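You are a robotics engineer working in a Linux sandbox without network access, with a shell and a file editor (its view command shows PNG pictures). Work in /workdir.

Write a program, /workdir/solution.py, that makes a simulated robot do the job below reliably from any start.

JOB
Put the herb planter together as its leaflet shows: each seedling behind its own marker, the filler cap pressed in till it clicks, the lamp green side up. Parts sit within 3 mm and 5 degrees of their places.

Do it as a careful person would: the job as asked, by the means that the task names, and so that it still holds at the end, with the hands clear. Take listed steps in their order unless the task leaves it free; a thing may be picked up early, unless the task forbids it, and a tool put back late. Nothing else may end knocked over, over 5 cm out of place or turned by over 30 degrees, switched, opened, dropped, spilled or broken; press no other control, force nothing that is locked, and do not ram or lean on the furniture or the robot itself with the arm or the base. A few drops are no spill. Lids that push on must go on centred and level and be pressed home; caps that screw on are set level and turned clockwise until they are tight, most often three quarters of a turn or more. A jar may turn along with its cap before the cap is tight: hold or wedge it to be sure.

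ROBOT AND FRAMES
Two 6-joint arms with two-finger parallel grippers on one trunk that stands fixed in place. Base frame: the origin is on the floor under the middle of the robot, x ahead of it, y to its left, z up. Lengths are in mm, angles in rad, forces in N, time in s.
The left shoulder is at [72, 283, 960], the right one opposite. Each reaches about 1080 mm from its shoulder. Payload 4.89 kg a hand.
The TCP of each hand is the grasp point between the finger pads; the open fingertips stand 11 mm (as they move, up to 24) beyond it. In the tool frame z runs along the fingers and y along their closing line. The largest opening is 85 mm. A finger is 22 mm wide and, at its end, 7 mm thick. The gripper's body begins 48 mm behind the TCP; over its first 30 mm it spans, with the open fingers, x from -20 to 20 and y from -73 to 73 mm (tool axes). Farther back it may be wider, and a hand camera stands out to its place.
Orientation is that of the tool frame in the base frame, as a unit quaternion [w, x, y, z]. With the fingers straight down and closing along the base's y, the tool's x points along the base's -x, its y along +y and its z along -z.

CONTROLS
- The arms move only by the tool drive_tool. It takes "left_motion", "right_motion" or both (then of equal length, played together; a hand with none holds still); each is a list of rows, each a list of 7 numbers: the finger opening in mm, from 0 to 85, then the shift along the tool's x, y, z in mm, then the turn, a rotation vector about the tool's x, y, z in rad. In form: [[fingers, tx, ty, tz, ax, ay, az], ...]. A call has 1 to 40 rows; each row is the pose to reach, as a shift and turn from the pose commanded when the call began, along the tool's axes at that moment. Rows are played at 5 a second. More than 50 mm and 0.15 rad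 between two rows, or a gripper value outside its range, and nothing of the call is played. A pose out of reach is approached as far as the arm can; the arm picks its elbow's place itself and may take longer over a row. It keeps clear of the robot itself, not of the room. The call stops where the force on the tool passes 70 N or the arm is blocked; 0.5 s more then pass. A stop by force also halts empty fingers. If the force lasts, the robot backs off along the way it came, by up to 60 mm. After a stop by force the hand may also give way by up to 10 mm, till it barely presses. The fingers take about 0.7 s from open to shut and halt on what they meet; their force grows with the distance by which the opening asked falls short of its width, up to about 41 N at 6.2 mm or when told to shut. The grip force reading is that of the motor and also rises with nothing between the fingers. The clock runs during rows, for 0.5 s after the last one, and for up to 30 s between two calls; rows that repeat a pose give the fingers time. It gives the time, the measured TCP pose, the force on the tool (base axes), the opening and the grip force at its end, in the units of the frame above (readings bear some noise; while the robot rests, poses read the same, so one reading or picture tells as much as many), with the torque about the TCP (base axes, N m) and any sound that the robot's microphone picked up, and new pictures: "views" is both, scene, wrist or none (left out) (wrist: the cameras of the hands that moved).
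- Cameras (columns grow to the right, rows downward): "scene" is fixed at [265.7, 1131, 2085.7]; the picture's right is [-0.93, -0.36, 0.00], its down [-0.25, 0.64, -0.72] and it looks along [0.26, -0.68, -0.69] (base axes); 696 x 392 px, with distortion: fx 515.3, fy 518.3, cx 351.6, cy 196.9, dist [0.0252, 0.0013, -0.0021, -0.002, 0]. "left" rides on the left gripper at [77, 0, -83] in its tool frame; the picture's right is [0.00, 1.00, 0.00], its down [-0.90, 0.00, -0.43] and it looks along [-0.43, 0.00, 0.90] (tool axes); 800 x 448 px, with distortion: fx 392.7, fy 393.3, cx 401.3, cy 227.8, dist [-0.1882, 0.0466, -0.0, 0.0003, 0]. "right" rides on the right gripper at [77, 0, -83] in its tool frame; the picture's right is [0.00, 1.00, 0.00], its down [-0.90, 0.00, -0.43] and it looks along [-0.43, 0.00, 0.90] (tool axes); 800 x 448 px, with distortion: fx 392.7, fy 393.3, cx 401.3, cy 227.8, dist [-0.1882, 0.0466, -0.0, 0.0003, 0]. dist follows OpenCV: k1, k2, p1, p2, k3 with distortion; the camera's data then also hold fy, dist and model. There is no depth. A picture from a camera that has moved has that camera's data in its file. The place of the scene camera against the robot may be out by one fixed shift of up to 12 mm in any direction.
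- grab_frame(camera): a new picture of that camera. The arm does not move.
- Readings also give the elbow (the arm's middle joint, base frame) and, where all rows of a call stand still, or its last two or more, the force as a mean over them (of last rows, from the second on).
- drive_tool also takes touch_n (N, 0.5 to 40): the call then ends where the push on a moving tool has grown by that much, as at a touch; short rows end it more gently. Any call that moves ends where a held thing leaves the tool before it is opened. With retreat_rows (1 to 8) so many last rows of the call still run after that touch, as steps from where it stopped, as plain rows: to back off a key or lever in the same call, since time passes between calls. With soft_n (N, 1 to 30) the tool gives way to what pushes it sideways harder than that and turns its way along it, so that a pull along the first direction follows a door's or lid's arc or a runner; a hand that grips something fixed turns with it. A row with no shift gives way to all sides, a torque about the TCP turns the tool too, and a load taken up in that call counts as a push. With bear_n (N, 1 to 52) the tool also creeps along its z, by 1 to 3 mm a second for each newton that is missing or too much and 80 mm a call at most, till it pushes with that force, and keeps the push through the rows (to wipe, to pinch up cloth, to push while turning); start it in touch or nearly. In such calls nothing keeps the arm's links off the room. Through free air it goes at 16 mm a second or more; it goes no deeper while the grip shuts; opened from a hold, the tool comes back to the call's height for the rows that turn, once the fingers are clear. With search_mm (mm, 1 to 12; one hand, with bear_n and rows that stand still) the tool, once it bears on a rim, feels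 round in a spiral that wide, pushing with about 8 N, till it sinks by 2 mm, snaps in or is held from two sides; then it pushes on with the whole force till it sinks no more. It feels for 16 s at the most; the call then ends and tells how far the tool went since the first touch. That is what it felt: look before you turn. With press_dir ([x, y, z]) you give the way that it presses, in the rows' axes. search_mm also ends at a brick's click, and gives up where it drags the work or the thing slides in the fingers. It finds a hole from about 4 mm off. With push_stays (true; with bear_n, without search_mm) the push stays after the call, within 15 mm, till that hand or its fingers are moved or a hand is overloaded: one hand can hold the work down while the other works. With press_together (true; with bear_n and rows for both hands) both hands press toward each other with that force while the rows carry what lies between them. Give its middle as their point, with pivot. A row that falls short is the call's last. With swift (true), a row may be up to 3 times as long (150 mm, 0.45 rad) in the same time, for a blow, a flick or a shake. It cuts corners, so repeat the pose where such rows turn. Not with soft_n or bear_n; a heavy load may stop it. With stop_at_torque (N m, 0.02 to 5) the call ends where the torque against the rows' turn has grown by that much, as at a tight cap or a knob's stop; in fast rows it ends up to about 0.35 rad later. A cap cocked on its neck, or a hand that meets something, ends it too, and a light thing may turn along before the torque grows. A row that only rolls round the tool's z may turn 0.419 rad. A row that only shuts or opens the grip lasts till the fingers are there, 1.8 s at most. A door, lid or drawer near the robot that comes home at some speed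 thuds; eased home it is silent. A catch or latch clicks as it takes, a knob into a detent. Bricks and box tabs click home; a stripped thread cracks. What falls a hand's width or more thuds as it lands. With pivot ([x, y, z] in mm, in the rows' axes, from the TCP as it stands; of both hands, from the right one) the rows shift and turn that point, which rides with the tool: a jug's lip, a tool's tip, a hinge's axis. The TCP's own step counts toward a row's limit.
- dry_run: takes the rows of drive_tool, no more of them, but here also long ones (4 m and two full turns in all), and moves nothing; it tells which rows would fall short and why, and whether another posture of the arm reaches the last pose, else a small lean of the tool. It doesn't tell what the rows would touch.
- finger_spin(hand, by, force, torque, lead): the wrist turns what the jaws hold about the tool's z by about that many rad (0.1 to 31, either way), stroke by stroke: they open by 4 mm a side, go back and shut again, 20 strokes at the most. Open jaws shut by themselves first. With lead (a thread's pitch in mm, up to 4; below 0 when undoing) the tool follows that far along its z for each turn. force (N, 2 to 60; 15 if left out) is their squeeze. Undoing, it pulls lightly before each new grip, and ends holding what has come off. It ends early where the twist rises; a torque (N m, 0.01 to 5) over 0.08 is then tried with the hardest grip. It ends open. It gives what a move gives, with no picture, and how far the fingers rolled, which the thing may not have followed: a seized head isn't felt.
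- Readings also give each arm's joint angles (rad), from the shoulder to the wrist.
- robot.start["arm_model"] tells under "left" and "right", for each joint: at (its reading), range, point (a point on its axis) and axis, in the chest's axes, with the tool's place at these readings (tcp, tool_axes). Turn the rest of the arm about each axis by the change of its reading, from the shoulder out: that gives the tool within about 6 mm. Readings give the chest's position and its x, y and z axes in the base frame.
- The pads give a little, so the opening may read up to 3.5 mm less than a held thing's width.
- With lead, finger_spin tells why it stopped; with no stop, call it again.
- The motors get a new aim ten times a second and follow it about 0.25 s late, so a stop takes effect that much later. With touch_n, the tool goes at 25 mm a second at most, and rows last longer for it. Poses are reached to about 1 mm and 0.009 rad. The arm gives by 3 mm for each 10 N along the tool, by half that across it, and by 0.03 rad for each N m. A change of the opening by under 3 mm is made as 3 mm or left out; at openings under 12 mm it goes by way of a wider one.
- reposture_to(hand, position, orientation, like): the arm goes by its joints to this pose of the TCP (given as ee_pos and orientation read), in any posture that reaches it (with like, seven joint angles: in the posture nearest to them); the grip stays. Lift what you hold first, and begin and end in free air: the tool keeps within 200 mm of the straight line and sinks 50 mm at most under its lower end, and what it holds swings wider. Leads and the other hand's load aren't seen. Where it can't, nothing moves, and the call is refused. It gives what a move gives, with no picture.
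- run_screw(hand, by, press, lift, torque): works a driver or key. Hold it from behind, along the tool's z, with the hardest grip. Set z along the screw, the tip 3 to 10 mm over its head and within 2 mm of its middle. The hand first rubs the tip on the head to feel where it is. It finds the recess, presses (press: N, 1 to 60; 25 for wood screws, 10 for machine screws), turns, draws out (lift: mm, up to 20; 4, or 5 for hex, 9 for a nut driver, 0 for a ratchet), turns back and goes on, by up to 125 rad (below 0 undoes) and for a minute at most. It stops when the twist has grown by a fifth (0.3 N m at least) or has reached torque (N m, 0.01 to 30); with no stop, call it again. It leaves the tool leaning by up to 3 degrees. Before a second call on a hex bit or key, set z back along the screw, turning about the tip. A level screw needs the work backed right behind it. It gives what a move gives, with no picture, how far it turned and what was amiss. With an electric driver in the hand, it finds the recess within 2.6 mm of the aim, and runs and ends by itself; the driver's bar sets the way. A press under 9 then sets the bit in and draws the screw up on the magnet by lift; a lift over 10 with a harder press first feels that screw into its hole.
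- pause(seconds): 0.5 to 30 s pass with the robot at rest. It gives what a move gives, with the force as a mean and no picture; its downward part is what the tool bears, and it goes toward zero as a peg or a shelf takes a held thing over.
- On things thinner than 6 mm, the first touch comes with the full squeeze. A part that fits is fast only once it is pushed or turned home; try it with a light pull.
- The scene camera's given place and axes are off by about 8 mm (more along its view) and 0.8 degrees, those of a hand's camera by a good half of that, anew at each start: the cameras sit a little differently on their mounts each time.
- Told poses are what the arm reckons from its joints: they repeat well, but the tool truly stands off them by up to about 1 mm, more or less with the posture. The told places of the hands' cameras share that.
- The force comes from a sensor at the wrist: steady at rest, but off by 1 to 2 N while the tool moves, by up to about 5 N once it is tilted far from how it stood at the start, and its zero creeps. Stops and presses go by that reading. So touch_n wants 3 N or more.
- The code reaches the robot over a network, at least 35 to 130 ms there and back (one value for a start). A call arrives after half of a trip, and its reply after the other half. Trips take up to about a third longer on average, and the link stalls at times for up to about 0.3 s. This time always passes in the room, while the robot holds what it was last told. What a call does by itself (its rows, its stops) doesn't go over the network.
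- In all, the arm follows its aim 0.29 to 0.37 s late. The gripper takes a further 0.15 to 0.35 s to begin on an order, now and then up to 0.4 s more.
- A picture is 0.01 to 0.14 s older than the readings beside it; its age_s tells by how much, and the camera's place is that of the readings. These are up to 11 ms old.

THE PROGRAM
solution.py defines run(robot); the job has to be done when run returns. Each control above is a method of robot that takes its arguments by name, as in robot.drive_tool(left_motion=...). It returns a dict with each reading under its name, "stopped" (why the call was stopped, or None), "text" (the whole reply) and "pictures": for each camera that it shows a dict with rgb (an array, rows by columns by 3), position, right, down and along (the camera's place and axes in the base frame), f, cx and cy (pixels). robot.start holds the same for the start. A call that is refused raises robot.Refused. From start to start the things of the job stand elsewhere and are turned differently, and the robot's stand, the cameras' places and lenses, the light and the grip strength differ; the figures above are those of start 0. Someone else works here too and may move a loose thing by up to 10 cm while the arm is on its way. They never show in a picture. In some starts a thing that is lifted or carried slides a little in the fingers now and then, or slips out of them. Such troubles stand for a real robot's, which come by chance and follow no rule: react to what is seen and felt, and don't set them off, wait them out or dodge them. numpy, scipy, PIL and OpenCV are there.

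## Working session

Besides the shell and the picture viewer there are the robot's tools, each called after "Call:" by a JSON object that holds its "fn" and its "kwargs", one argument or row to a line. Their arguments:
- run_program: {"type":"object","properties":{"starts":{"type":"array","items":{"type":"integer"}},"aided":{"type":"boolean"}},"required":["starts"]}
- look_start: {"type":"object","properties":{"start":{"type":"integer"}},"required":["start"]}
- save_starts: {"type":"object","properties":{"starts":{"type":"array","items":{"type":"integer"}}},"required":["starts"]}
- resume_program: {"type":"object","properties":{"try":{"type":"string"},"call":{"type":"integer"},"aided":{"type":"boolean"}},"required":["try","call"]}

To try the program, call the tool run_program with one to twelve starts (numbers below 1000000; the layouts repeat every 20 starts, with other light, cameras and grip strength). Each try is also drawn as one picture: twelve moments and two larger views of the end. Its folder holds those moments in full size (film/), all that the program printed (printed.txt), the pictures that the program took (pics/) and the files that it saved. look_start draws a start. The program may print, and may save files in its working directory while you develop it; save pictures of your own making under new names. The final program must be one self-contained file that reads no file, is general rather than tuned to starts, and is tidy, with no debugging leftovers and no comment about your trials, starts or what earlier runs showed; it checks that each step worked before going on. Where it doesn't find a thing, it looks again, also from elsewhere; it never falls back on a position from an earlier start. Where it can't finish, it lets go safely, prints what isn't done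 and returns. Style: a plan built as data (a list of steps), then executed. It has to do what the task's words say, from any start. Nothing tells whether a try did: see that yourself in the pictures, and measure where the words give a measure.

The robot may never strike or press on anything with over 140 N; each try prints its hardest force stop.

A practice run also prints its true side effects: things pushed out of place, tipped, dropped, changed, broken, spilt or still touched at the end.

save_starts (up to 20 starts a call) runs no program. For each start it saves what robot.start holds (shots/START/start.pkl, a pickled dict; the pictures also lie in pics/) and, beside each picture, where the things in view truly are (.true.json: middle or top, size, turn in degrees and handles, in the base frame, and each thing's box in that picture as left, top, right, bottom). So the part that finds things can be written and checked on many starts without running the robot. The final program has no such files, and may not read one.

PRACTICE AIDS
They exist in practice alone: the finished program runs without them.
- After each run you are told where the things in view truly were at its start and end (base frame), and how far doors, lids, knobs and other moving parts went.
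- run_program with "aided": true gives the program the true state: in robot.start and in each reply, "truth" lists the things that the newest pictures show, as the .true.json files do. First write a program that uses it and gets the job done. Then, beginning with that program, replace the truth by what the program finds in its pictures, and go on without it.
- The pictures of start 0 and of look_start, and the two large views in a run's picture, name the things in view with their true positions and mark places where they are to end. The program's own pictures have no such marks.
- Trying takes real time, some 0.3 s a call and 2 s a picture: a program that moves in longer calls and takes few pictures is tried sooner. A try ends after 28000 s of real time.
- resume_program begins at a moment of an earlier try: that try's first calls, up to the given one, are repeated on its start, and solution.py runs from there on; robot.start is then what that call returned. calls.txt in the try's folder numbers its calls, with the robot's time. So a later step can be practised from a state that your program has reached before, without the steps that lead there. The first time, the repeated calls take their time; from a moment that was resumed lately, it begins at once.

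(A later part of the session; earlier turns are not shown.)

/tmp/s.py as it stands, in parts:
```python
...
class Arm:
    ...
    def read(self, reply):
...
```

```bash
        if thing.fitted:
            motion = at @ inverse(thing.at)
            for part in self.things:
                part.at = motion @ part.at if part.fitted else part.at
        thing.at = at

    def lose(self, thing):
        self.things.remove(thing)
        self.missing.insert(0, thing)

    # ------------------------------------------------------------ getting about

    def gaps(self, arm, tool, opening, things, load=None, floor=None):
        """The room that a pose leaves to the floor and to each thing, beyond a safe margin."""
        groups = [carry(tool, points) for points in hand_points(round(opening))]
        groups += [arm.posture(tool).bones, np.zeros((0, 3)) if load is None else carry(tool, load)]
        points = np.vstack(groups)
        margins = np.repeat([1, 3, 6, 64, 2], [len(group) for group in groups])
        floor = self.table + BOARD if floor is None else floor
        return np.array([(points[:, 2] - margins).min() - floor]
                        + [(thing.distance(points, margins + 20) - margins).min() for thing in things])

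    def route(self, arm, goal):
        """Corners of a way to a pose that keeps the arm and its load clear of everything."""
        load = carry(arm.hold, arm.load.shape.skin) if arm.load else None
        things = self.others(arm.load)

        def room(tool):
            return self.gaps(arm, tool, arm.opening, things, load)

        ends = [(end, room(end)) for end in (arm.aim, goal)]

        def clear(tool, margin):
            needed = np.min([gaps - 2 + 0.2 * apart(tool, end) for end, gaps in ends], axis=0)
            return arm.reaches(tool, 0) and (room(tool) >= np.minimum(needed, margin)).all()

        top = max(arm.aim[2, 3], goal[2, 3])
        for margin in (18, 6):
            for rise, back in sorted(product((0, 30, 70, 120, 170, 230), (0, 90, 200)), key=sum):
                corners = [arm.drawn_in(shift(z=top + rise - end[2, 3]) @ end, back) for end, _ in ends] + [goal]
                legs = [leg for leg in zip([arm.aim] + corners, corners) if not np.allclose(*leg, atol=1e-3)]
                if all(clear(tool, margin) for leg in legs for tool in arm.line(*leg, 22, 9)):
                    return [end for _, end in legs] or [goal]
        raise Trouble(f'there is no clear way for the {arm.side} arm')

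    def park(self, arm):
        rest = shift(500, 500 * arm.sign, 1100) @ DOWN
        if apart(arm.aim, rest) > 10:
            arm.move(*self.route(arm, rest))

    def go(self, arm, goal, look=False):
        """Takes an arm to a pose, with the other one out of its way."""
        for other in self.arms:
            if other is not arm:
                self.park(other)
        return arm.move(*self.route(arm, goal), look=look)

    def look_over(self, arm, target, yaw, tilt):
        """A picture of a point, from above the tallest part."""
        ceiling = max([self.table + 210] + [thing.skin[:, 2].max() for thing in self.solid() if thing.fitted]) + 25
        for distance in range(280, 520, 10):
            tool = leaning(target, yaw, tilt, distance)
            if carry(tool, np.vstack(hand_points(OPEN)))[:, 2].min() > ceiling:
                break
        arm.opening, tool = OPEN, arm.drawn_in(tool)
        for _ in range(8):
            if self.gaps(arm, tool, OPEN, self.things).min() < 15:
                tool = arm.drawn_in(shift(z=12) @ tool, 16)
        return self.go(arm, tool, look=True)

    def look_around(self, arm, target, angles=ALL_ROUND):
        facing = arm.posture(leaning(target, 0, 0, 300)).pan * (angles != FROM_THE_FRONT)
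        return [self.look_over(arm, target, facing + yaw, tilt) for yaw, tilt in angles]

    def sweep(self, arm, stops):
        return [self.look_over(arm, (x, y * arm.sign, self.table + 40), yaw * arm.sign, tilt)
                for x, y, yaw, tilt in stops]

    def handiest(self, target):
        """The free arm that has the least far to reach to a point."""
        return min((arm for arm in self.arms if not arm.load), key=lambda arm: np.linalg.norm(target - arm.shoulder))

    # ------------------------------------------------------------ finding things

    def measure(self, thing, views, freedom=KNOWN, reach=4.0, calibrate=False):
        """Fits a thing to pictures, from where it is thought to be."""
        views = [view for view in views if view.covers(thing.skin)] or views
        return fit(views, thing.kind, thing.at, freedom, self.solid(thing) + self.holder(thing), reach,
                   shift(*thing.middle), calibrate)

    def confirm(self, thing, views):
        """Makes sure that a thing is where it was, and notes its pose more exactly."""
        found = self.measure(thing, views, STEADY if thing.fitted else KNOWN)
        if good(found):
            self.relocate(thing, found.at)
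        elif found.colours < 0.4 or found.count > 20 and (found.edges < 0.4 or apart(found.at, thing.at) > 2.5):
            thing.doubtful = True
            raise Trouble(f'the {thing.kind} is not where it was')

    def stances(self, thing, effort):
        """Poses to search for, with the search's step and their likely errors.

        By effort: as laid out, turned any way, fallen over, on top of something, leaning on something.
        """
        shape = thing.shape
        big = shape.skin[:, 0].max() > 100
        step = 7.0 if big else 3.0 if effort < 2 else 4.5
        stride = min(15, np.degrees(1.6 * step / shape.skin[:, 0].max()))
        feet = [thing.skin[:, 2].min() - self.table] if thing.fitted and thing.at is not None else shape.stands
        yaws, leans = np.arange(0, 180 if shape.half_turn and effort < 2 else 360, stride), [turn(X, 0)]
        if effort == 0:
            yaws = [side + off for side in range(0, 180 if shape.half_turn else 360, 90)
                    for off in stride * np.arange(-2, 3)]
        if effort > 1 and (thing.fitted or thing.kind == 'leaflet') or effort == 1 and shape.rounded:
            feet = []
        elif effort > 1:
            feet = (0, BOARD) if effort == 2 else range(0, 100, 11)
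            leans += [turn(X, lean) for lean in shape.lies]
        if effort > 2 and big and thing.at is not None:
            yaws = np.degrees(np.arctan2(thing.at[1, 0], thing.at[0, 0])) + stride * np.arange(-8, 9)
        if effort > 3:
            leans = ([turn(axis, lean) for axis in (X, Y) for lean in (-28, -14, 14, 28)] if big else
                     [turn(X, lean) for lean in range(15, 180, 15)])
        poses = [shift(z=self.table + foot) @ shape.resting(lean, yaw) for foot, lean in product(feet, leans)
                 for yaw in ([0] if shape.rounded and abs(lean[2, 2]) > 0.999 else yaws)]
        return poses, step, STANDING if effort < 2 else TUMBLED

    def sightings(self, thing, views, region, effort):
        """The poses at which the pictures clearly show a thing's kind, the best first."""
        stances, step, freedom = self.stances(thing, effort)
        rough = not views[0].arm.calibrated
        guesses = search(views, thing.shape, stances, *region, step) if stances else []
        fits = [self.measure(Thing(thing.kind, guess), views, freedom, step * (2 if rough else 1.5), rough)
                for guess in guesses]
        fits = sorted(filter(good, fits), key=lambda found: (0.5 - found.edges) * found.count ** 0.5)
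        return [found.at for found in fits]

    def believable(self, kind, at):
        """Whether a sighting is of no part that is known, nor one at which the fingers failed twice."""
        new = Thing(kind, at)
        if sum(kind == failed and apart(at, where) < 12 for failed, where, _ in self.letdowns) > 1:
            return False
        return all(np.linalg.norm(new.middle - thing.middle) > 20 and np.mean(thing.distance(new.skin) < 1) < 0.2
                   for thing in self.all(kind))

    def gather(self, kind, views, region, effort):
        """Notes the missing things of a kind that the pictures show."""
        wanted = [thing for thing in self.missing if thing.kind == kind]
        for at in self.sightings(wanted[0], views, region, effort) if wanted else ():
            if wanted and self.believable(kind, at):
                thing = wanted.pop(0)
                if thing.at is None:
                    thing.at = nearest(thing.shape, at, turn(Z, -45))
                self.relocate(thing, nearest(thing.shape, at, thing.at))
                self.missing.remove(thing)
                self.things.append(thing)

    def gather_all(self, albums, efforts):
        """Searches sets of pictures, each with its region, for all that is missing."""
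        for effort, (views, region) in product(range(efforts), albums):
            for kind in dict.fromkeys(thing.kind for thing in self.missing):
                self.gather(kind, views, region, effort)

    def half(self, arm):
        """An arm's half of the table."""
        return np.c_[TABLE[:, 0], sorted([-60 * arm.sign, TABLE[1, 1] * arm.sign])]

    def comb(self, sweeps):
        """Searches the whole table for missing parts, from one set of directions after another."""
        for stops in sweeps:
            if any(thing.kind != 'leaflet' for thing in self.missing):
                free = [arm for arm in self.arms if not arm.load]
                self.gather_all([(self.sweep(arm, stops), self.half(arm) if len(free) > 1 else TABLE)
                                 for arm in free], 4)

    def calibrate(self, arm, kind):
        """Finds how a camera sits on its hand, from all round a big part. Returns the pictures."""
        arm.move(shift(z=max(0, 1080 - arm.aim[2, 3])) @ arm.aim)
        for thing in self.all(kind):
            self.lose(thing)
        for stops in SWEEPS:
            views = self.sweep(arm, stops)
            for effort in range(2):
                self.gather(kind, views, TABLE, effort)
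            if self.all(kind):
                break
        else:
            raise Trouble(f'the {kind} is not to be seen')
        gauge = self.all(kind)[0]
        views += self.look_around(arm, gauge.at[:3, 3], FAR_APART)
        for reach in (12, 3):
            found = self.measure(gauge, views, (1, 1, 3, 8, 8, 8), reach, calibrate=True)
            gauge.at, arm.mount = found.at, found.mount
        if found.edges < 0.7:
            arm.mount = np.eye(4)
            raise Trouble(f'the pictures of the {kind} disagree')
        height = found.at[2, 3] - gauge.shape.height - gauge.shape.stands[0]
        self.table = (self.table + height) / 2 if any(other.calibrated for other in self.arms) else height
        arm.calibrated = True
        return views

    def balance(self, arm, views):
        """Sets a camera's colours so that the trough is white."""
        for trough in self.all('trough'):
            points = carry(trough.at, trough.shape.patches[0][1])
            seen = np.vstack([view.smooth[tuple(view.project(points[view.shows(points)]).astype(int).T[::-1])]
                              for view in views])
            if len(seen):
                arm.balance = 1 / np.median(seen / seen.mean(axis=1, keepdims=True), axis=0)
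        for view in views:
            view.cache.clear()
E
cat > src/f_steps.py <<'E'

# ---------------------------------------------------------------- the plan

# point: where the pads meet the part; heading: 0 closes along its y; bite: how far the
# fingertips go beyond the point; squeeze and spread: the openings to hold and to clear it;
# tilts: how far the tool may lean from the part's z; cost: how much other grips are preferred.
Grip = namedtuple('Grip', 'point heading width bite squeeze spread tilts cost')
UPRIGHT = (0, 10, 20, 30, 38, 45, 52, -10, -20, -30, -38, -45, -52)
STEEP = (52, 60, 70, -60, -70)
CROSSWISE = (77, 90, 105, -77, -90, -105)
UPENDED = (120, 135, -120, -135)
GRIPS = {
    'float': [Grip((0, 0, -16), 0, 12, 10, 0, 32, UPRIGHT[:7], 0),
              Grip((0, 0, -22), 0, 12, 2, 0, 32, STEEP, 15),
              Grip((0, 0, -50), 0, 12, 6, 0, 32, CROSSWISE, 10)],
    'deck': [Grip((0, -34.4, -4), heading, 51, 4.5, 0, 62, (0,), 0) for heading in (0, 180)]
            + [Grip((x, 12, -4), heading, 29, 4.5, 0, 42, (0,), 15) for x in (-36, 36) for heading in (90, 270)],
    'cup': [Grip((0, 0, -4), 0, 53, 4, 48.5, 68, UPRIGHT + STEEP[1:], 0),
            Grip((0, 0, -7), 0, 53, 10, 48.5, 68, CROSSWISE, 0),
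            Grip((0, 0, -38), 0, 39, 6, 35, 62, UPENDED, 10)],
    'seedling': [Grip((0, 0, -6), 0, 32, 6, 30, 47, UPRIGHT + STEEP[1:], 0),
                 Grip((0, 0, -12), 0, 32, 10, 30, 47, CROSSWISE, 0)],
    'marker': [Grip((0, 0, -6), heading, 4, 7, 0, 16, UPRIGHT[:4], 0) for heading in (0, 180)]
              + [Grip((0, 0, -7), heading, 38, 6, 0, 49, (0, 20, -20), 14) for heading in (90, 270)]
              + [Grip((0, 0, -8), heading, 38, bite, 0, 49, tilts, 15) for heading in (90, 270)
                 for bite, tilts in ((-3, (70, -70)), (-5.5, (60, -60)), (0.8, (90, -90)))],
    'cap': [Grip((0, 0, -4), 0, 36, 4, 33, 48, UPRIGHT, 0),
            Grip((0, 0, -7), 0, 36, -2, 33, 48, (45, 52, 60, -45, -52) + UPENDED, 15)],
    'post': [Grip((0, 0, -40), 0, 14, 14, 0, 34, UPRIGHT[:7], 0),
             Grip((0, 0, -65), 0, 14, 14, 0, 34, UPRIGHT[3:7], -3),
             *[Grip((0, 0, -65), 0, 14, bite, 0, 34, (tilt, -tilt), 30 - 3 * bite)
               for tilt, bite in ((70, 2), (60, 0), (48, -2.5))],
             Grip((0, 0, -100), 0, 14, 5, 0, 34, (90, -90), 10)],
    'lamp': [Grip((x, 0, -6), heading, 36, 7, 0, 50, UPRIGHT[:4], abs(x) / 5)
             for x in (0, -40, 40) for heading in (0, 180)],
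}
FINGERTIPS = Grip((0, 0, 0), 0, 0, 0, 0, 0, UPRIGHT[:3], 0)

# gauges: the big parts on which the right and the left camera are calibrated.
Survey = namedtuple('Survey', 'title gauges')
# seat: the part's top on its base; entry: how far it goes in; hover: how far over its seat it is
# lined up; drop: how far over it it may be let go; push: the force with which it may feel for its
# hole; hides: it covers its base, which has to be measured before it is fetched.
Insert = namedtuple('Insert', 'title kind base seat entry hover drop push hides', defaults=(0, 10, False))
Press = namedtuple('Press', 'title kind forces')
Check = namedtuple('Check', 'title')

COLUMNS = {'sage': -CUP_PITCH, 'dill': 0.0, 'mint': CUP_PITCH}
PLAN = [
    Survey('find the parts', ('deck', 'trough')),
    Insert('float into its tube', 'float', 'trough', (*FLOAT_AT, 36), 35, 50),
    Insert('deck onto the trough', 'deck', 'trough', (0, 0, 10), 6, 56, drop=2, hides=True),
    *[Insert(f'net cup for the {herb}', 'cup', 'deck', (COLUMNS[herb], CUP_ROW, 10), 45, 60, drop=12)
      for herb in reversed(HERBS)],
    *[Insert(f'{herb} seedling', f'{herb} seedling', 'deck', (COLUMNS[herb], CUP_ROW, 27), 53, 66, drop=10, push=0)
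      for herb in HERBS],
    *[Insert(f'{herb} marker', f'{herb} marker', 'deck', (COLUMNS[herb], SLOT_ROW, 26), 24, 38, drop=6)
      for herb in HERBS],
    Insert('filler cap into its hole', 'cap', 'deck', (*CAP_AT, 14), 5, 26, drop=3),
    Press('filler cap pressed till it clicks', 'cap', (12, 20, 28, 36, 44, 52)),
    Insert('left post', 'post', 'deck', (-POST_SPAN, CUP_ROW, 154), 45, 58),
    Insert('right post', 'post', 'deck', (POST_SPAN, CUP_ROW, 154), 45, 58),
    Insert('lamp, green side up', 'lamp', 'deck', (0, CUP_ROW, 151), 19, 34, hides=True),
    Check('last look at the planter'),
]
MOST_TRIES = 10

# ---------------------------------------------------------------- handling parts

STAND_OFF = 70.0
# Likely errors of a held part about the tool's axes: as it was gripped, and after it has slid.
IN_HAND = (0.3, 0.8, 0.3, 0.5, 0.5, 0.8)
SLID = (0.5, 5, 0.5, 3, 0.6, 3)
Berth = namedtuple('Berth', 'at entry hover drop push')  # a pose to take a part from or bring it to
Way = namedtuple('Way', 'cost arm grip hold tool')       # hold: the tool in the part's frame


def holds(shape, grips):
    """The ways to grip a part, the plainest first: their cost, and the tool in the part's frame."""
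    ways = []
    for grip in grips:
        for tilt in grip.tilts:
            tool = (shift(*grip.point) @ turn(Z, grip.heading) @ turn(Y, -tilt) @ DOWN
                    @ shift(z=grip.bite - fingertip(grip.width)))
            if shape.distance(carry(tool, hand_points(grip.spread)[2]), 20).min() > 3:
                ways.append((grip.cost + 0.3 * abs(tilt) + 3 * (tilt < 0), grip, tool))
    return sorted(ways, key=lambda way: way[0])


def squared(held, planned, point):
    """A part's pose in the tool's frame, once the pads have centred it and squared it to themselves."""
    held = swing(held[:3, :3] @ planned[1, :3], Y) @ pose(held[:3, :3]), carry(held, point) * [1, 0, 1]
    return shift(*held[1]) @ held[0] @ shift(*-np.asarray(point))


def sits(shape, at, seat):
    """Whether a pose is that of a seat."""
    seat = nearest(shape, seat, at)
    x, y, z = carry(at, -Z * min(shape.height / 2, 25)) - carry(seat, -Z * min(shape.height / 2, 25))
    return np.hypot(x, y) < 2.5 and abs(z) < 3 and turned(at, seat) < 4


class Hands(Bench):
    """Takes parts up and puts them down."""

    def best_way(self, arm, grip, hold, thing, berth):
        """The roomiest way for the hand to meet a part in a berth; its cost is endless if there is none."""
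        things, best = self.others(thing), Way(np.inf, arm, grip, hold, None)
        floor = min(self.table + BOARD, carry(berth.at, thing.shape.skin)[:, 2].min())
        for count, spun in enumerate(spins(thing.shape, berth.at)):
            tool = spun @ hold
            if not all(map(arm.reaches, (tool, tool @ shift(z=-STAND_OFF), shift(z=berth.hover) @ tool))):
                continue
            posture = arm.posture(tool)
            cost = abs(posture.roll) / 60 + 60 / (posture.slack + 5) + 40 * count * thing.shape.half_turn
            cost += 12 * sum(apart(tool, failed) < 15 and turned(tool, failed) < 25 for *_, failed in self.letdowns)
            if cost > best.cost:
                continue
            gaps = self.gaps(arm, tool, grip.width, things, floor=floor)
            if -berth.drop < gaps.min() < 0:
                tool = shift(z=0.3 - gaps.min()) @ tool
                gaps = self.gaps(arm, tool, grip.width, things, floor=floor)
            passes = [(tool @ shift(z=-back), grip.spread) for back in (0, 15, 35, STAND_OFF)]
            for stop, opening in passes + [(shift(z=berth.hover * share) @ tool, grip.width) for share in (0.5, 1)]:
                if gaps.min() >= 0:
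                    gaps = np.minimum(gaps, self.gaps(arm, stop, opening, things, floor=floor))
            cost += 6 * np.sum(np.clip(1 - gaps / 10, 0, 1) ** 2)
            if gaps.min() >= 0 and cost < best.cost:
                best = Way(cost, arm, grip, hold, tool)
        return best

    def choose(self, thing, start, goal, options):
        """The arm and grip with which a thing can be both taken from one berth and put into another."""
        best = Way(np.inf, None, None, None, None)
        for cost, arm, grip, hold in options:
            if cost < best.cost - 5:
                take = self.best_way(arm, grip, hold, thing, start)
                cost += take.cost
                if cost < best.cost:
                    cost += self.best_way(arm, grip, hold, thing, goal).cost
                    best = take._replace(cost=cost) if cost < best.cost else best
        return best

    def options(self, thing, berth=None):
        """All arms and grips for a thing, or those that can meet it in a berth."""
        return [(cost, arm, grip, hold) for cost, grip, hold in holds(thing.shape, GRIPS[thing.kind.split()[-1]])
                for arm in self.arms if not berth or self.best_way(arm, grip, hold, thing, berth).cost < np.inf]

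    def rests(self, thing, at):
        """Berths in which a thing may wait: where it is at a pose, or in front of the trough."""
        shape, lying = thing.shape, Thing(thing.kind, at)
        spots = [(*lying.middle[:2], lying.skin[:, 2].min())]
        spots += [(*carry(trough.at, (0, -125, 0))[:2], self.table) for trough in self.all('trough')]
        leans = [0] * (0 in shape.stands) + [lean for lean in shape.lies if lean < 120]
        for spot, lean in product(spots, leans):
            for yaw in range(0, 360, 30) if lean else [0]:
                rest = shift(*spot) @ shape.resting(turn(X, lean), yaw)
                skin = carry(rest, shape.skin)
                if (spot[2] < self.table + 12 and skin[:, 0].min() > TABLE[0, 0] + 25
                        and all(other.distance(skin, 10).min() > 8 for other in self.others(thing))):
                    yield Berth(rest, 0, 40, 4, 0)

    def detour(self, thing, start, goal):
        """A way to a rest from which a thing can go to its goal, or at least is no longer upside down."""
        takes, puts = self.options(thing, start), self.options(thing, goal)
        best = Way(np.inf, None, None, None, None), None
        for rest in self.rests(thing, thing.at):
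            way = self.choose(thing, start, rest, takes)
            if way.cost < best[0].cost:
                onward = self.choose(thing, rest._replace(drop=0), goal, puts).cost
                cost = way.cost + (min(onward, 200) if thing.at[2, 2] < -0.5 else onward)
                best = (way._replace(cost=cost), rest) if cost < best[0].cost else best
        return best

    def fetch(self, thing, way, rise):
        """Takes a thing and lifts it clear."""
        arm, grip, hold = way.arm, way.grip, inverse(thing.at) @ way.tool
        arm.opening = grip.spread
        views = [self.go(arm, way.tool @ shift(z=-STAND_OFF), look=True)]
        self.letdowns.append((thing.kind, thing.at, way.tool))
        self.confirm(thing, views)
        arm.move(thing.at @ hold @ shift(z=-STAND_OFF))
        thing.doubtful, arm.grip = True, grip
        if arm.feel(arm.aim[:3, 2] * STAND_OFF, 5):
            if apart(arm.at, thing.at @ hold) > 3:
                raise Trouble(f'the hand met something on its way to the {thing.kind}')
            hold = inverse(thing.at) @ arm.aim @ shift(z=-1.5)
        views.append(arm.move(thing.at @ hold, look=True))
        self.confirm(thing, views)
        miss = carry(inverse(arm.at), (thing.at @ hold)[:3, 3]) * [1, 1, 0]
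        if np.linalg.norm(miss) > 0.7:
            arm.move(arm.aim @ shift(*miss))
        held = inverse(arm.at) @ thing.at
        arm.fingers(grip.squeeze)
        if abs(arm.width - grip.width) > 4:
            raise Trouble(f'the fingers missed the {thing.kind}')
        self.letdowns.pop()
        self.things += self.holder(thing)
        thing.home, thing.doubtful = thing.at, False
        arm.load, arm.setbacks, arm.sounds = thing, 0, ''
        arm.hold = arm.gripped = squared(held, inverse(hold), carry(hold, fingertip(grip.width) * Z))
        self.look_at_load(arm, arm.move(shift(z=rise) @ arm.aim, look=True))

    def look_at_load(self, arm, view):
        """Sees how the held thing sits in the fingers, and whether it is still there."""
        thing, pads = arm.load, view.tool @ shift(z=12)
        guess = view.tool @ arm.gripped
        found = fit([view], thing.kind, guess, IN_HAND, frame=pads)
        if found.edges < 0.75:
            guesses = [shift(z=-sunk) @ about(pads[:3, 3], turn(pads[:3, 1], swung)) @ guess
                       for sunk, swung in product((0, 5, 10), (0, -7, 7, -15, 15))]
            slid = max((fit([view], thing.kind, at, SLID, reach=4, frame=pads) for at in guesses),
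                       key=lambda other: other.edges * good(other))
            if good(slid) and slid.edges > found.edges + 0.17:
                found, arm.gripped = slid, inverse(view.tool) @ slid.at
        if not good(found) and (found.colours < 0.3 or arm.width < max(arm.grip.squeeze + 0.25, 1.5)):
            arm.load, thing.doubtful = None, True
            raise Trouble(f'the {thing.kind} has left the {arm.side} hand')
        arm.hold = inverse(view.tool) @ found.at if good(found) else arm.gripped
        thing.at = view.tool @ arm.hold

    def lower(self, arm, goal, berth, early):
        """Lowers the held thing by feel till the tool is at its goal, or early mm over it.
        Returns how far it stayed over that."""
        def left():
            return arm.at[2, 3] - goal[2, 3] - early

        stopped = arm.feel(-Z * max(0.1, left() + early - berth.entry - 4), 3.5)
        if not stopped:
            arm.trim(shift(z=berth.entry + 4) @ goal)
        beyond = 3 if berth.push and not early else 0.5 - min(early, 0.5)
        for height, stride in ((berth.entry - early - 6, 1.2), (6, 3.5), (-beyond, 1.2)):
            if not stopped and left() > max(height, -beyond) + 0.5:
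                stopped = arm.feel(-Z * (left() - max(height, -beyond)), stride)
        for _ in range(2):
            if touched(stopped) and berth.push and left() > 2:
                arm.push(berth.push, search_mm=3)
                if left() > berth.entry - early - 3:
                    break
        return left()

    def release(self, arm):
        """Opens the fingers and draws the hand back. Returns a picture of what it has left."""
        if arm.load:
            arm.load.doubtful, arm.load = True, None
        arm.fingers(arm.grip.spread)
        arm.grip = None
        return arm.move(arm.drawn_in(arm.aim @ shift(z=-STAND_OFF)), look=True)

    def set_down(self, arm, berths):
        """Puts the held thing into the first of the berths that it can be brought to."""
        for berth in berths:
            way = self.best_way(arm, arm.grip, inverse(arm.hold), arm.load, berth)
            if way.cost < np.inf:
                self.go(arm, shift(z=berth.hover) @ way.tool)
                self.lower(arm, way.tool, berth, 0)
                break
        else:
            arm.feel(-Z * (arm.load.skin[:, 2].min() - self.table), 3.5)
        self.release(arm)

    def put_back(self, arm):
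        thing = arm.load
        socket = thing.shape.socket * bool(self.holder(Thing(thing.kind, thing.home)))
        self.things = [other for other in self.things if other.kind != 'holder' or other.distance(
            carry(thing.home, [(0, 0, -thing.shape.height)]))[0] > 0]
        home = Berth(thing.home, socket, 60, 3, 8 * bool(socket and not thing.shape.leafy))
        self.set_down(arm, [home, *self.rests(thing, thing.home)])


# ---------------------------------------------------------------- doing the steps

class Job(Hands):
    """Carries the steps of a plan out, and keeps track of those that are done."""

    def __init__(self, robot, plan):
        super().__init__(robot, ['trough', *(step.kind for step in plan if isinstance(step, Insert)), 'leaflet'])
        self.plan = plan
        self.done = {}  # the steps that are done, each with its part
        self.missing[0].fitted = True

    def undone(self):
        return [step for step in self.plan if step not in self.done]

    def carry_out(self, step):
        action = {Survey: self.survey, Insert: self.insert, Press: self.press, Check: self.check}[type(step)]
        self.done[step] = action(step)

    def the(self, kind):
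        """The known things of a kind, after a search of the table if there are none."""
        for sweeps in ([], SWEEPS):
            self.comb(sweeps)
            if self.all(kind):
                return self.all(kind)[0]
        raise Trouble(f'the {kind} is not to be seen')

    def berth(self, step):
        return Berth(self.the(step.base).at @ shift(*step.seat), step.entry, step.hover, step.drop, step.push)

    def base(self):
        """The part by which the planter's place is told."""
        return next((deck for deck in self.all('deck') + self.missing if deck.kind == 'deck' and deck.fitted),
                    next(iter(self.all('trough')), None))

    # ------------------------------------------------------------ the steps

    def survey(self, step):
        albums = [(self.calibrate(arm, gauge), self.half(arm)) for arm, gauge in zip(self.arms, step.gauges)]
        for arm, (views, _) in zip(self.arms, albums):
            self.balance(arm, views)
        self.gather('leaflet', [view for views, _ in albums for view in views], TABLE, 0)
        self.gather_all(albums, 3)
        self.comb(SWEEPS[1:])

    def insert(self, step):
        loose = [thing for thing in self.all(step.kind) if not thing.fitted]
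        arm = next((arm for arm in self.arms if arm.load), None)
        if arm and arm.load not in loose:
            self.put_back(arm)
            raise Trouble('another part was in the hand')
        thing = next((thing for thing in loose if not arm and sits(thing.shape, thing.at, self.berth(step).at)), None)
        if not thing:
            thing = self.deliver(arm or self.take(step), step)
        thing.fitted, thing.doubtful = True, False
        return thing

    def take(self, step):
        """Gets a part for a step into a hand that can bring it to its seat. Returns the arm."""
        for _ in range(4):
            if all(thing.fitted for thing in self.all(step.kind)):
                self.comb(SWEEPS)
            goal = self.berth(step)
            starts = {thing: Berth(thing.at, 0, step.hover, 0, 0) for thing in self.all(step.kind) if not thing.fitted}
            if not starts:
                raise Trouble(f'no {step.kind} is to be seen')
            ways = {thing: self.choose(thing, start, goal, self.options(thing)) for thing, start in starts.items()}
            thing = min(ways, key=lambda thing: ways[thing].cost)
            way, rest = (ways[thing], None) if ways[thing].cost < np.inf else self.detour(thing, starts[thing], goal)
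            if way.cost == np.inf:
                thing.doubtful = True
                self.letdowns.append((thing.kind, thing.at, thing.at))
                raise Trouble(f'there is no way to grip the {thing.kind}')
            if step.hides:
                base = self.the(step.base)
                self.confirm(base, self.look_around(way.arm, base.at[:3, 3]))
            self.fetch(thing, way, step.hover)
            if not rest:
                return way.arm
            self.set_down(way.arm, [rest, starts[thing]._replace(drop=4)])
            self.hunt(thing)
        raise Trouble(f'the {step.kind} does not come to lie handily')

    def line_up(self, arm, step):
        """Brings the held thing over its seat, by sight. Returns the tool's pose with the thing
        seated, and how far over that it has to be let go."""
        thing, planned = arm.load, arm.gripped
        way = self.best_way(arm, arm.grip, inverse(arm.hold), thing, self.berth(step))
        if way.cost == np.inf:
            raise Trouble(f'the {thing.kind} cannot be brought to its seat as it is held')
        early = round((way.tool @ arm.hold)[2, 3] - self.berth(step).at[2, 3], 2)
        view = self.go(arm, shift(z=step.hover - early) @ way.tool, look=True)
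        for last in (False, False, True):
            self.look_at_load(arm, view)
            if apart(arm.gripped, planned) > 3 or turned(arm.gripped, planned) > 3:
                raise Trouble(f'the {thing.kind} has slid in the fingers')
            if not step.hides:
                self.confirm(self.the(step.base), [view])
            hover = shift(z=step.hover) @ nearest(thing.shape, self.berth(step).at, thing.at)
            motion = hover @ inverse(thing.at)
            if last or apart(hover, thing.at) < 1.5 and turned(hover, thing.at) < 0.5:
                break
            view = arm.move(motion @ arm.aim, look=True)
        goal = pose((motion @ arm.aim)[:3, :3], (motion @ view.tool)[:3, 3])
        arm.move(shift(*arm.aim[:3, 3] - arm.at[:3, 3]) @ goal)
        return shift(z=-step.hover) @ goal, early

    def deliver(self, arm, step):
        """Puts the held thing into its seat, lets go and looks at it."""
        thing = arm.load
        goal, early = self.line_up(arm, step)
        berth = self.berth(step)
        if self.lower(arm, goal, berth, early) > np.clip(step.entry / 2, 3, 6):
            arm.move(shift(z=goal[2, 3] + step.hover - arm.aim[2, 3]) @ arm.aim)
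            raise Trouble(f'the {thing.kind} did not go in')
        thing.at = nearest(thing.shape, berth.at, thing.at)
        arm.hold = inverse(arm.at) @ thing.at
        if self.astray(thing, [self.release(arm)]):
            raise Trouble(f'the {thing.kind} does not seem to sit right')
        return thing

    def press(self, step):
        cap = self.the(step.kind)
        berth = Berth(cap.at, 0, 20, 0, 0)
        way = min((self.best_way(arm, grip, hold, cap, berth)._replace(hold=cost)
                   for cost, grip, hold in holds(cap.shape, [FINGERTIPS]) for arm in self.arms),
                  key=lambda way: way.cost + way.hold)
        if way.cost == np.inf:
            raise Trouble(f'there is no way to press the {cap.kind}')
        arm, hold, heard = way.arm, inverse(cap.at) @ way.tool, any('snap' in arm.sounds for arm in self.arms)
        arm.opening = 0
        self.confirm(self.base(), [self.go(arm, way.tool @ shift(z=-STAND_OFF), look=True)])
        arm.move(shift(z=10) @ cap.at @ hold)
        arm.grip, arm.sounds = FINGERTIPS, ''
        if not touched(arm.feel(-Z * 16, 1.5)):
            cap.doubtful = True
            raise Trouble(f'the {cap.kind} is not under the fingers')
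        for force in step.forces:
            arm.push(force)
            if heard or 'snap' in arm.sounds:
                break
        self.release(arm)
        if not heard and 'snap' not in arm.sounds:
            print(f'No click was heard from the {cap.kind}; it is looked at instead.')
            views = self.look_around(arm, cap.middle)
            self.confirm(self.base(), views)
            if self.measure(cap, views, STANDING).at[2, 3] > cap.at[2, 3]:
                raise Trouble(f'the {cap.kind} is not home')
        return cap

    def check(self, step):
        base = self.the('deck')
        views = self.look_around(self.handiest(base.middle), base.middle + 50 * Z, FROM_THE_FRONT)
        self.confirm(base, views)
        for thing in self.mounted():
            thing.doubtful = self.astray(thing, views)
        if any(thing.doubtful for thing in self.things):
            raise Trouble('a part does not seem to sit right')

    # ------------------------------------------------------------ putting things right

    def mounted(self):
        """The parts that sit in the planter's trough and deck."""
        return [thing for thing in self.things if thing.fitted and thing.kind not in ('trough', 'deck')]

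    def astray(self, thing, views):
        """Whether the pictures show that a thing is not in the seat that it was put in."""
        step = next((step for step, part in self.done.items() if part is thing and isinstance(step, Insert)), None)
        seat = self.berth(step).at if step else thing.at
        found = self.measure(thing, views, (1, 1, 1, 2, 2, 1 if len(views) == 1 else 3))
        if good(found):
            return not sits(thing.shape, found.at, seat)
        return found.colours < 0.3 or found.count > 40 and found.edges < 0.3

    def hunt(self, thing):
        """Finds a thing again whose place is in doubt, and whatever it may have upset."""
        spot = np.r_[np.clip(thing.middle[:2], *TABLE), min(thing.middle[2], self.table + 60)]
        views = self.look_around(self.handiest(spot), spot)
        album = [(views, (spot[:2] - 170, spot[:2] + 170))]
        held = [arm.load for arm in self.arms]
        near = [other for other in self.solid(*held) if other.distance(spot[None])[0] < 150 or other is thing]
        for other in near:
            if other is self.base() or not other.fitted:
                found = self.measure(other, views, STEADY if other.fitted else TUMBLED if other.doubtful else KNOWN)
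                if good(found):
                    self.relocate(other, found.at)
                elif other.doubtful or found.count > 40:
                    self.lose(other)
        self.gather_all(album, 2)
        for other in near:
            if other in self.mounted() and self.base() in self.things and self.astray(other, views):
                self.done = {step: part for step, part in self.done.items() if part is not other}
                other.fitted = False
                self.lose(other)
        for other in near:
            other.doubtful = False
        self.gather_all(album, 5)
        self.comb(SWEEPS)

    def recover(self):
        """Frees the hands after a trouble, unless it is worth going on, and finds what is in doubt."""
        for arm in self.arms:
            if arm.load:
                arm.setbacks += 1
                self.look_at_load(arm, arm.look())
                if arm.setbacks > 3:
                    self.put_back(arm)
            elif arm.grip:
                self.release(arm)
        while doubts := [thing for thing in self.things if thing.doubtful]:
            self.hunt(doubts[0])

    def finish(self):
        """Lets go of what is still held and takes both hands away."""
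        for arm, _ in product(self.arms, range(3)):
            try:
                if arm.load:
                    self.look_at_load(arm, arm.look())
                    self.put_back(arm)
                elif arm.grip:
                    self.release(arm)
                self.park(arm)
            except Trouble as trouble:
                print(f'While clearing away: {trouble}')


def run(robot):
    job, troubles = Job(robot, PLAN), Counter()
    while job.undone() and troubles[job.undone()[0]] < MOST_TRIES:
        try:
            job.recover()
            job.carry_out(job.undone()[0])
        except Trouble as trouble:
            step = job.undone()[0]
            troubles[step] += 1
            print(f'{step.title}: {trouble}')
    job.finish()
    print('Not done: ' + '; '.join(step.title for step in job.undone()) if job.undone() else 'The planter is done.')
E
cat src/*.py > /tmp/s.py; python -c "exec(open('/tmp/s.py').read())"; wc -l /tmp/s.py
```

```text
1625 /tmp/s.py
```

```bash
cd /workdir; wc -l src/*.py; tail -5 src/f_steps.py; cat src/*.py > /tmp/s.py; python -c "exec(open('/tmp/s.py').read()); print('ok')"; python -m pyflakes /tmp/s.py 2>&1 | head
```

```text
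  115 src/a_geometry.py
  324 src/b_shapes.py
  246 src/c_vision.py
  151 src/d_arms.py
  282 src/e_bench.py
  507 src/f_steps.py
 1625 total
            step = job.undone()[0]
            troubles[step] += 1
            print(f'{step.title}: {trouble}')
    job.finish()
    print('Not done: ' + '; '.join(step.title for step in job.undone()) if job.undone() else 'The planter is done.')
ok
python3.13: No module named pyflakes
```

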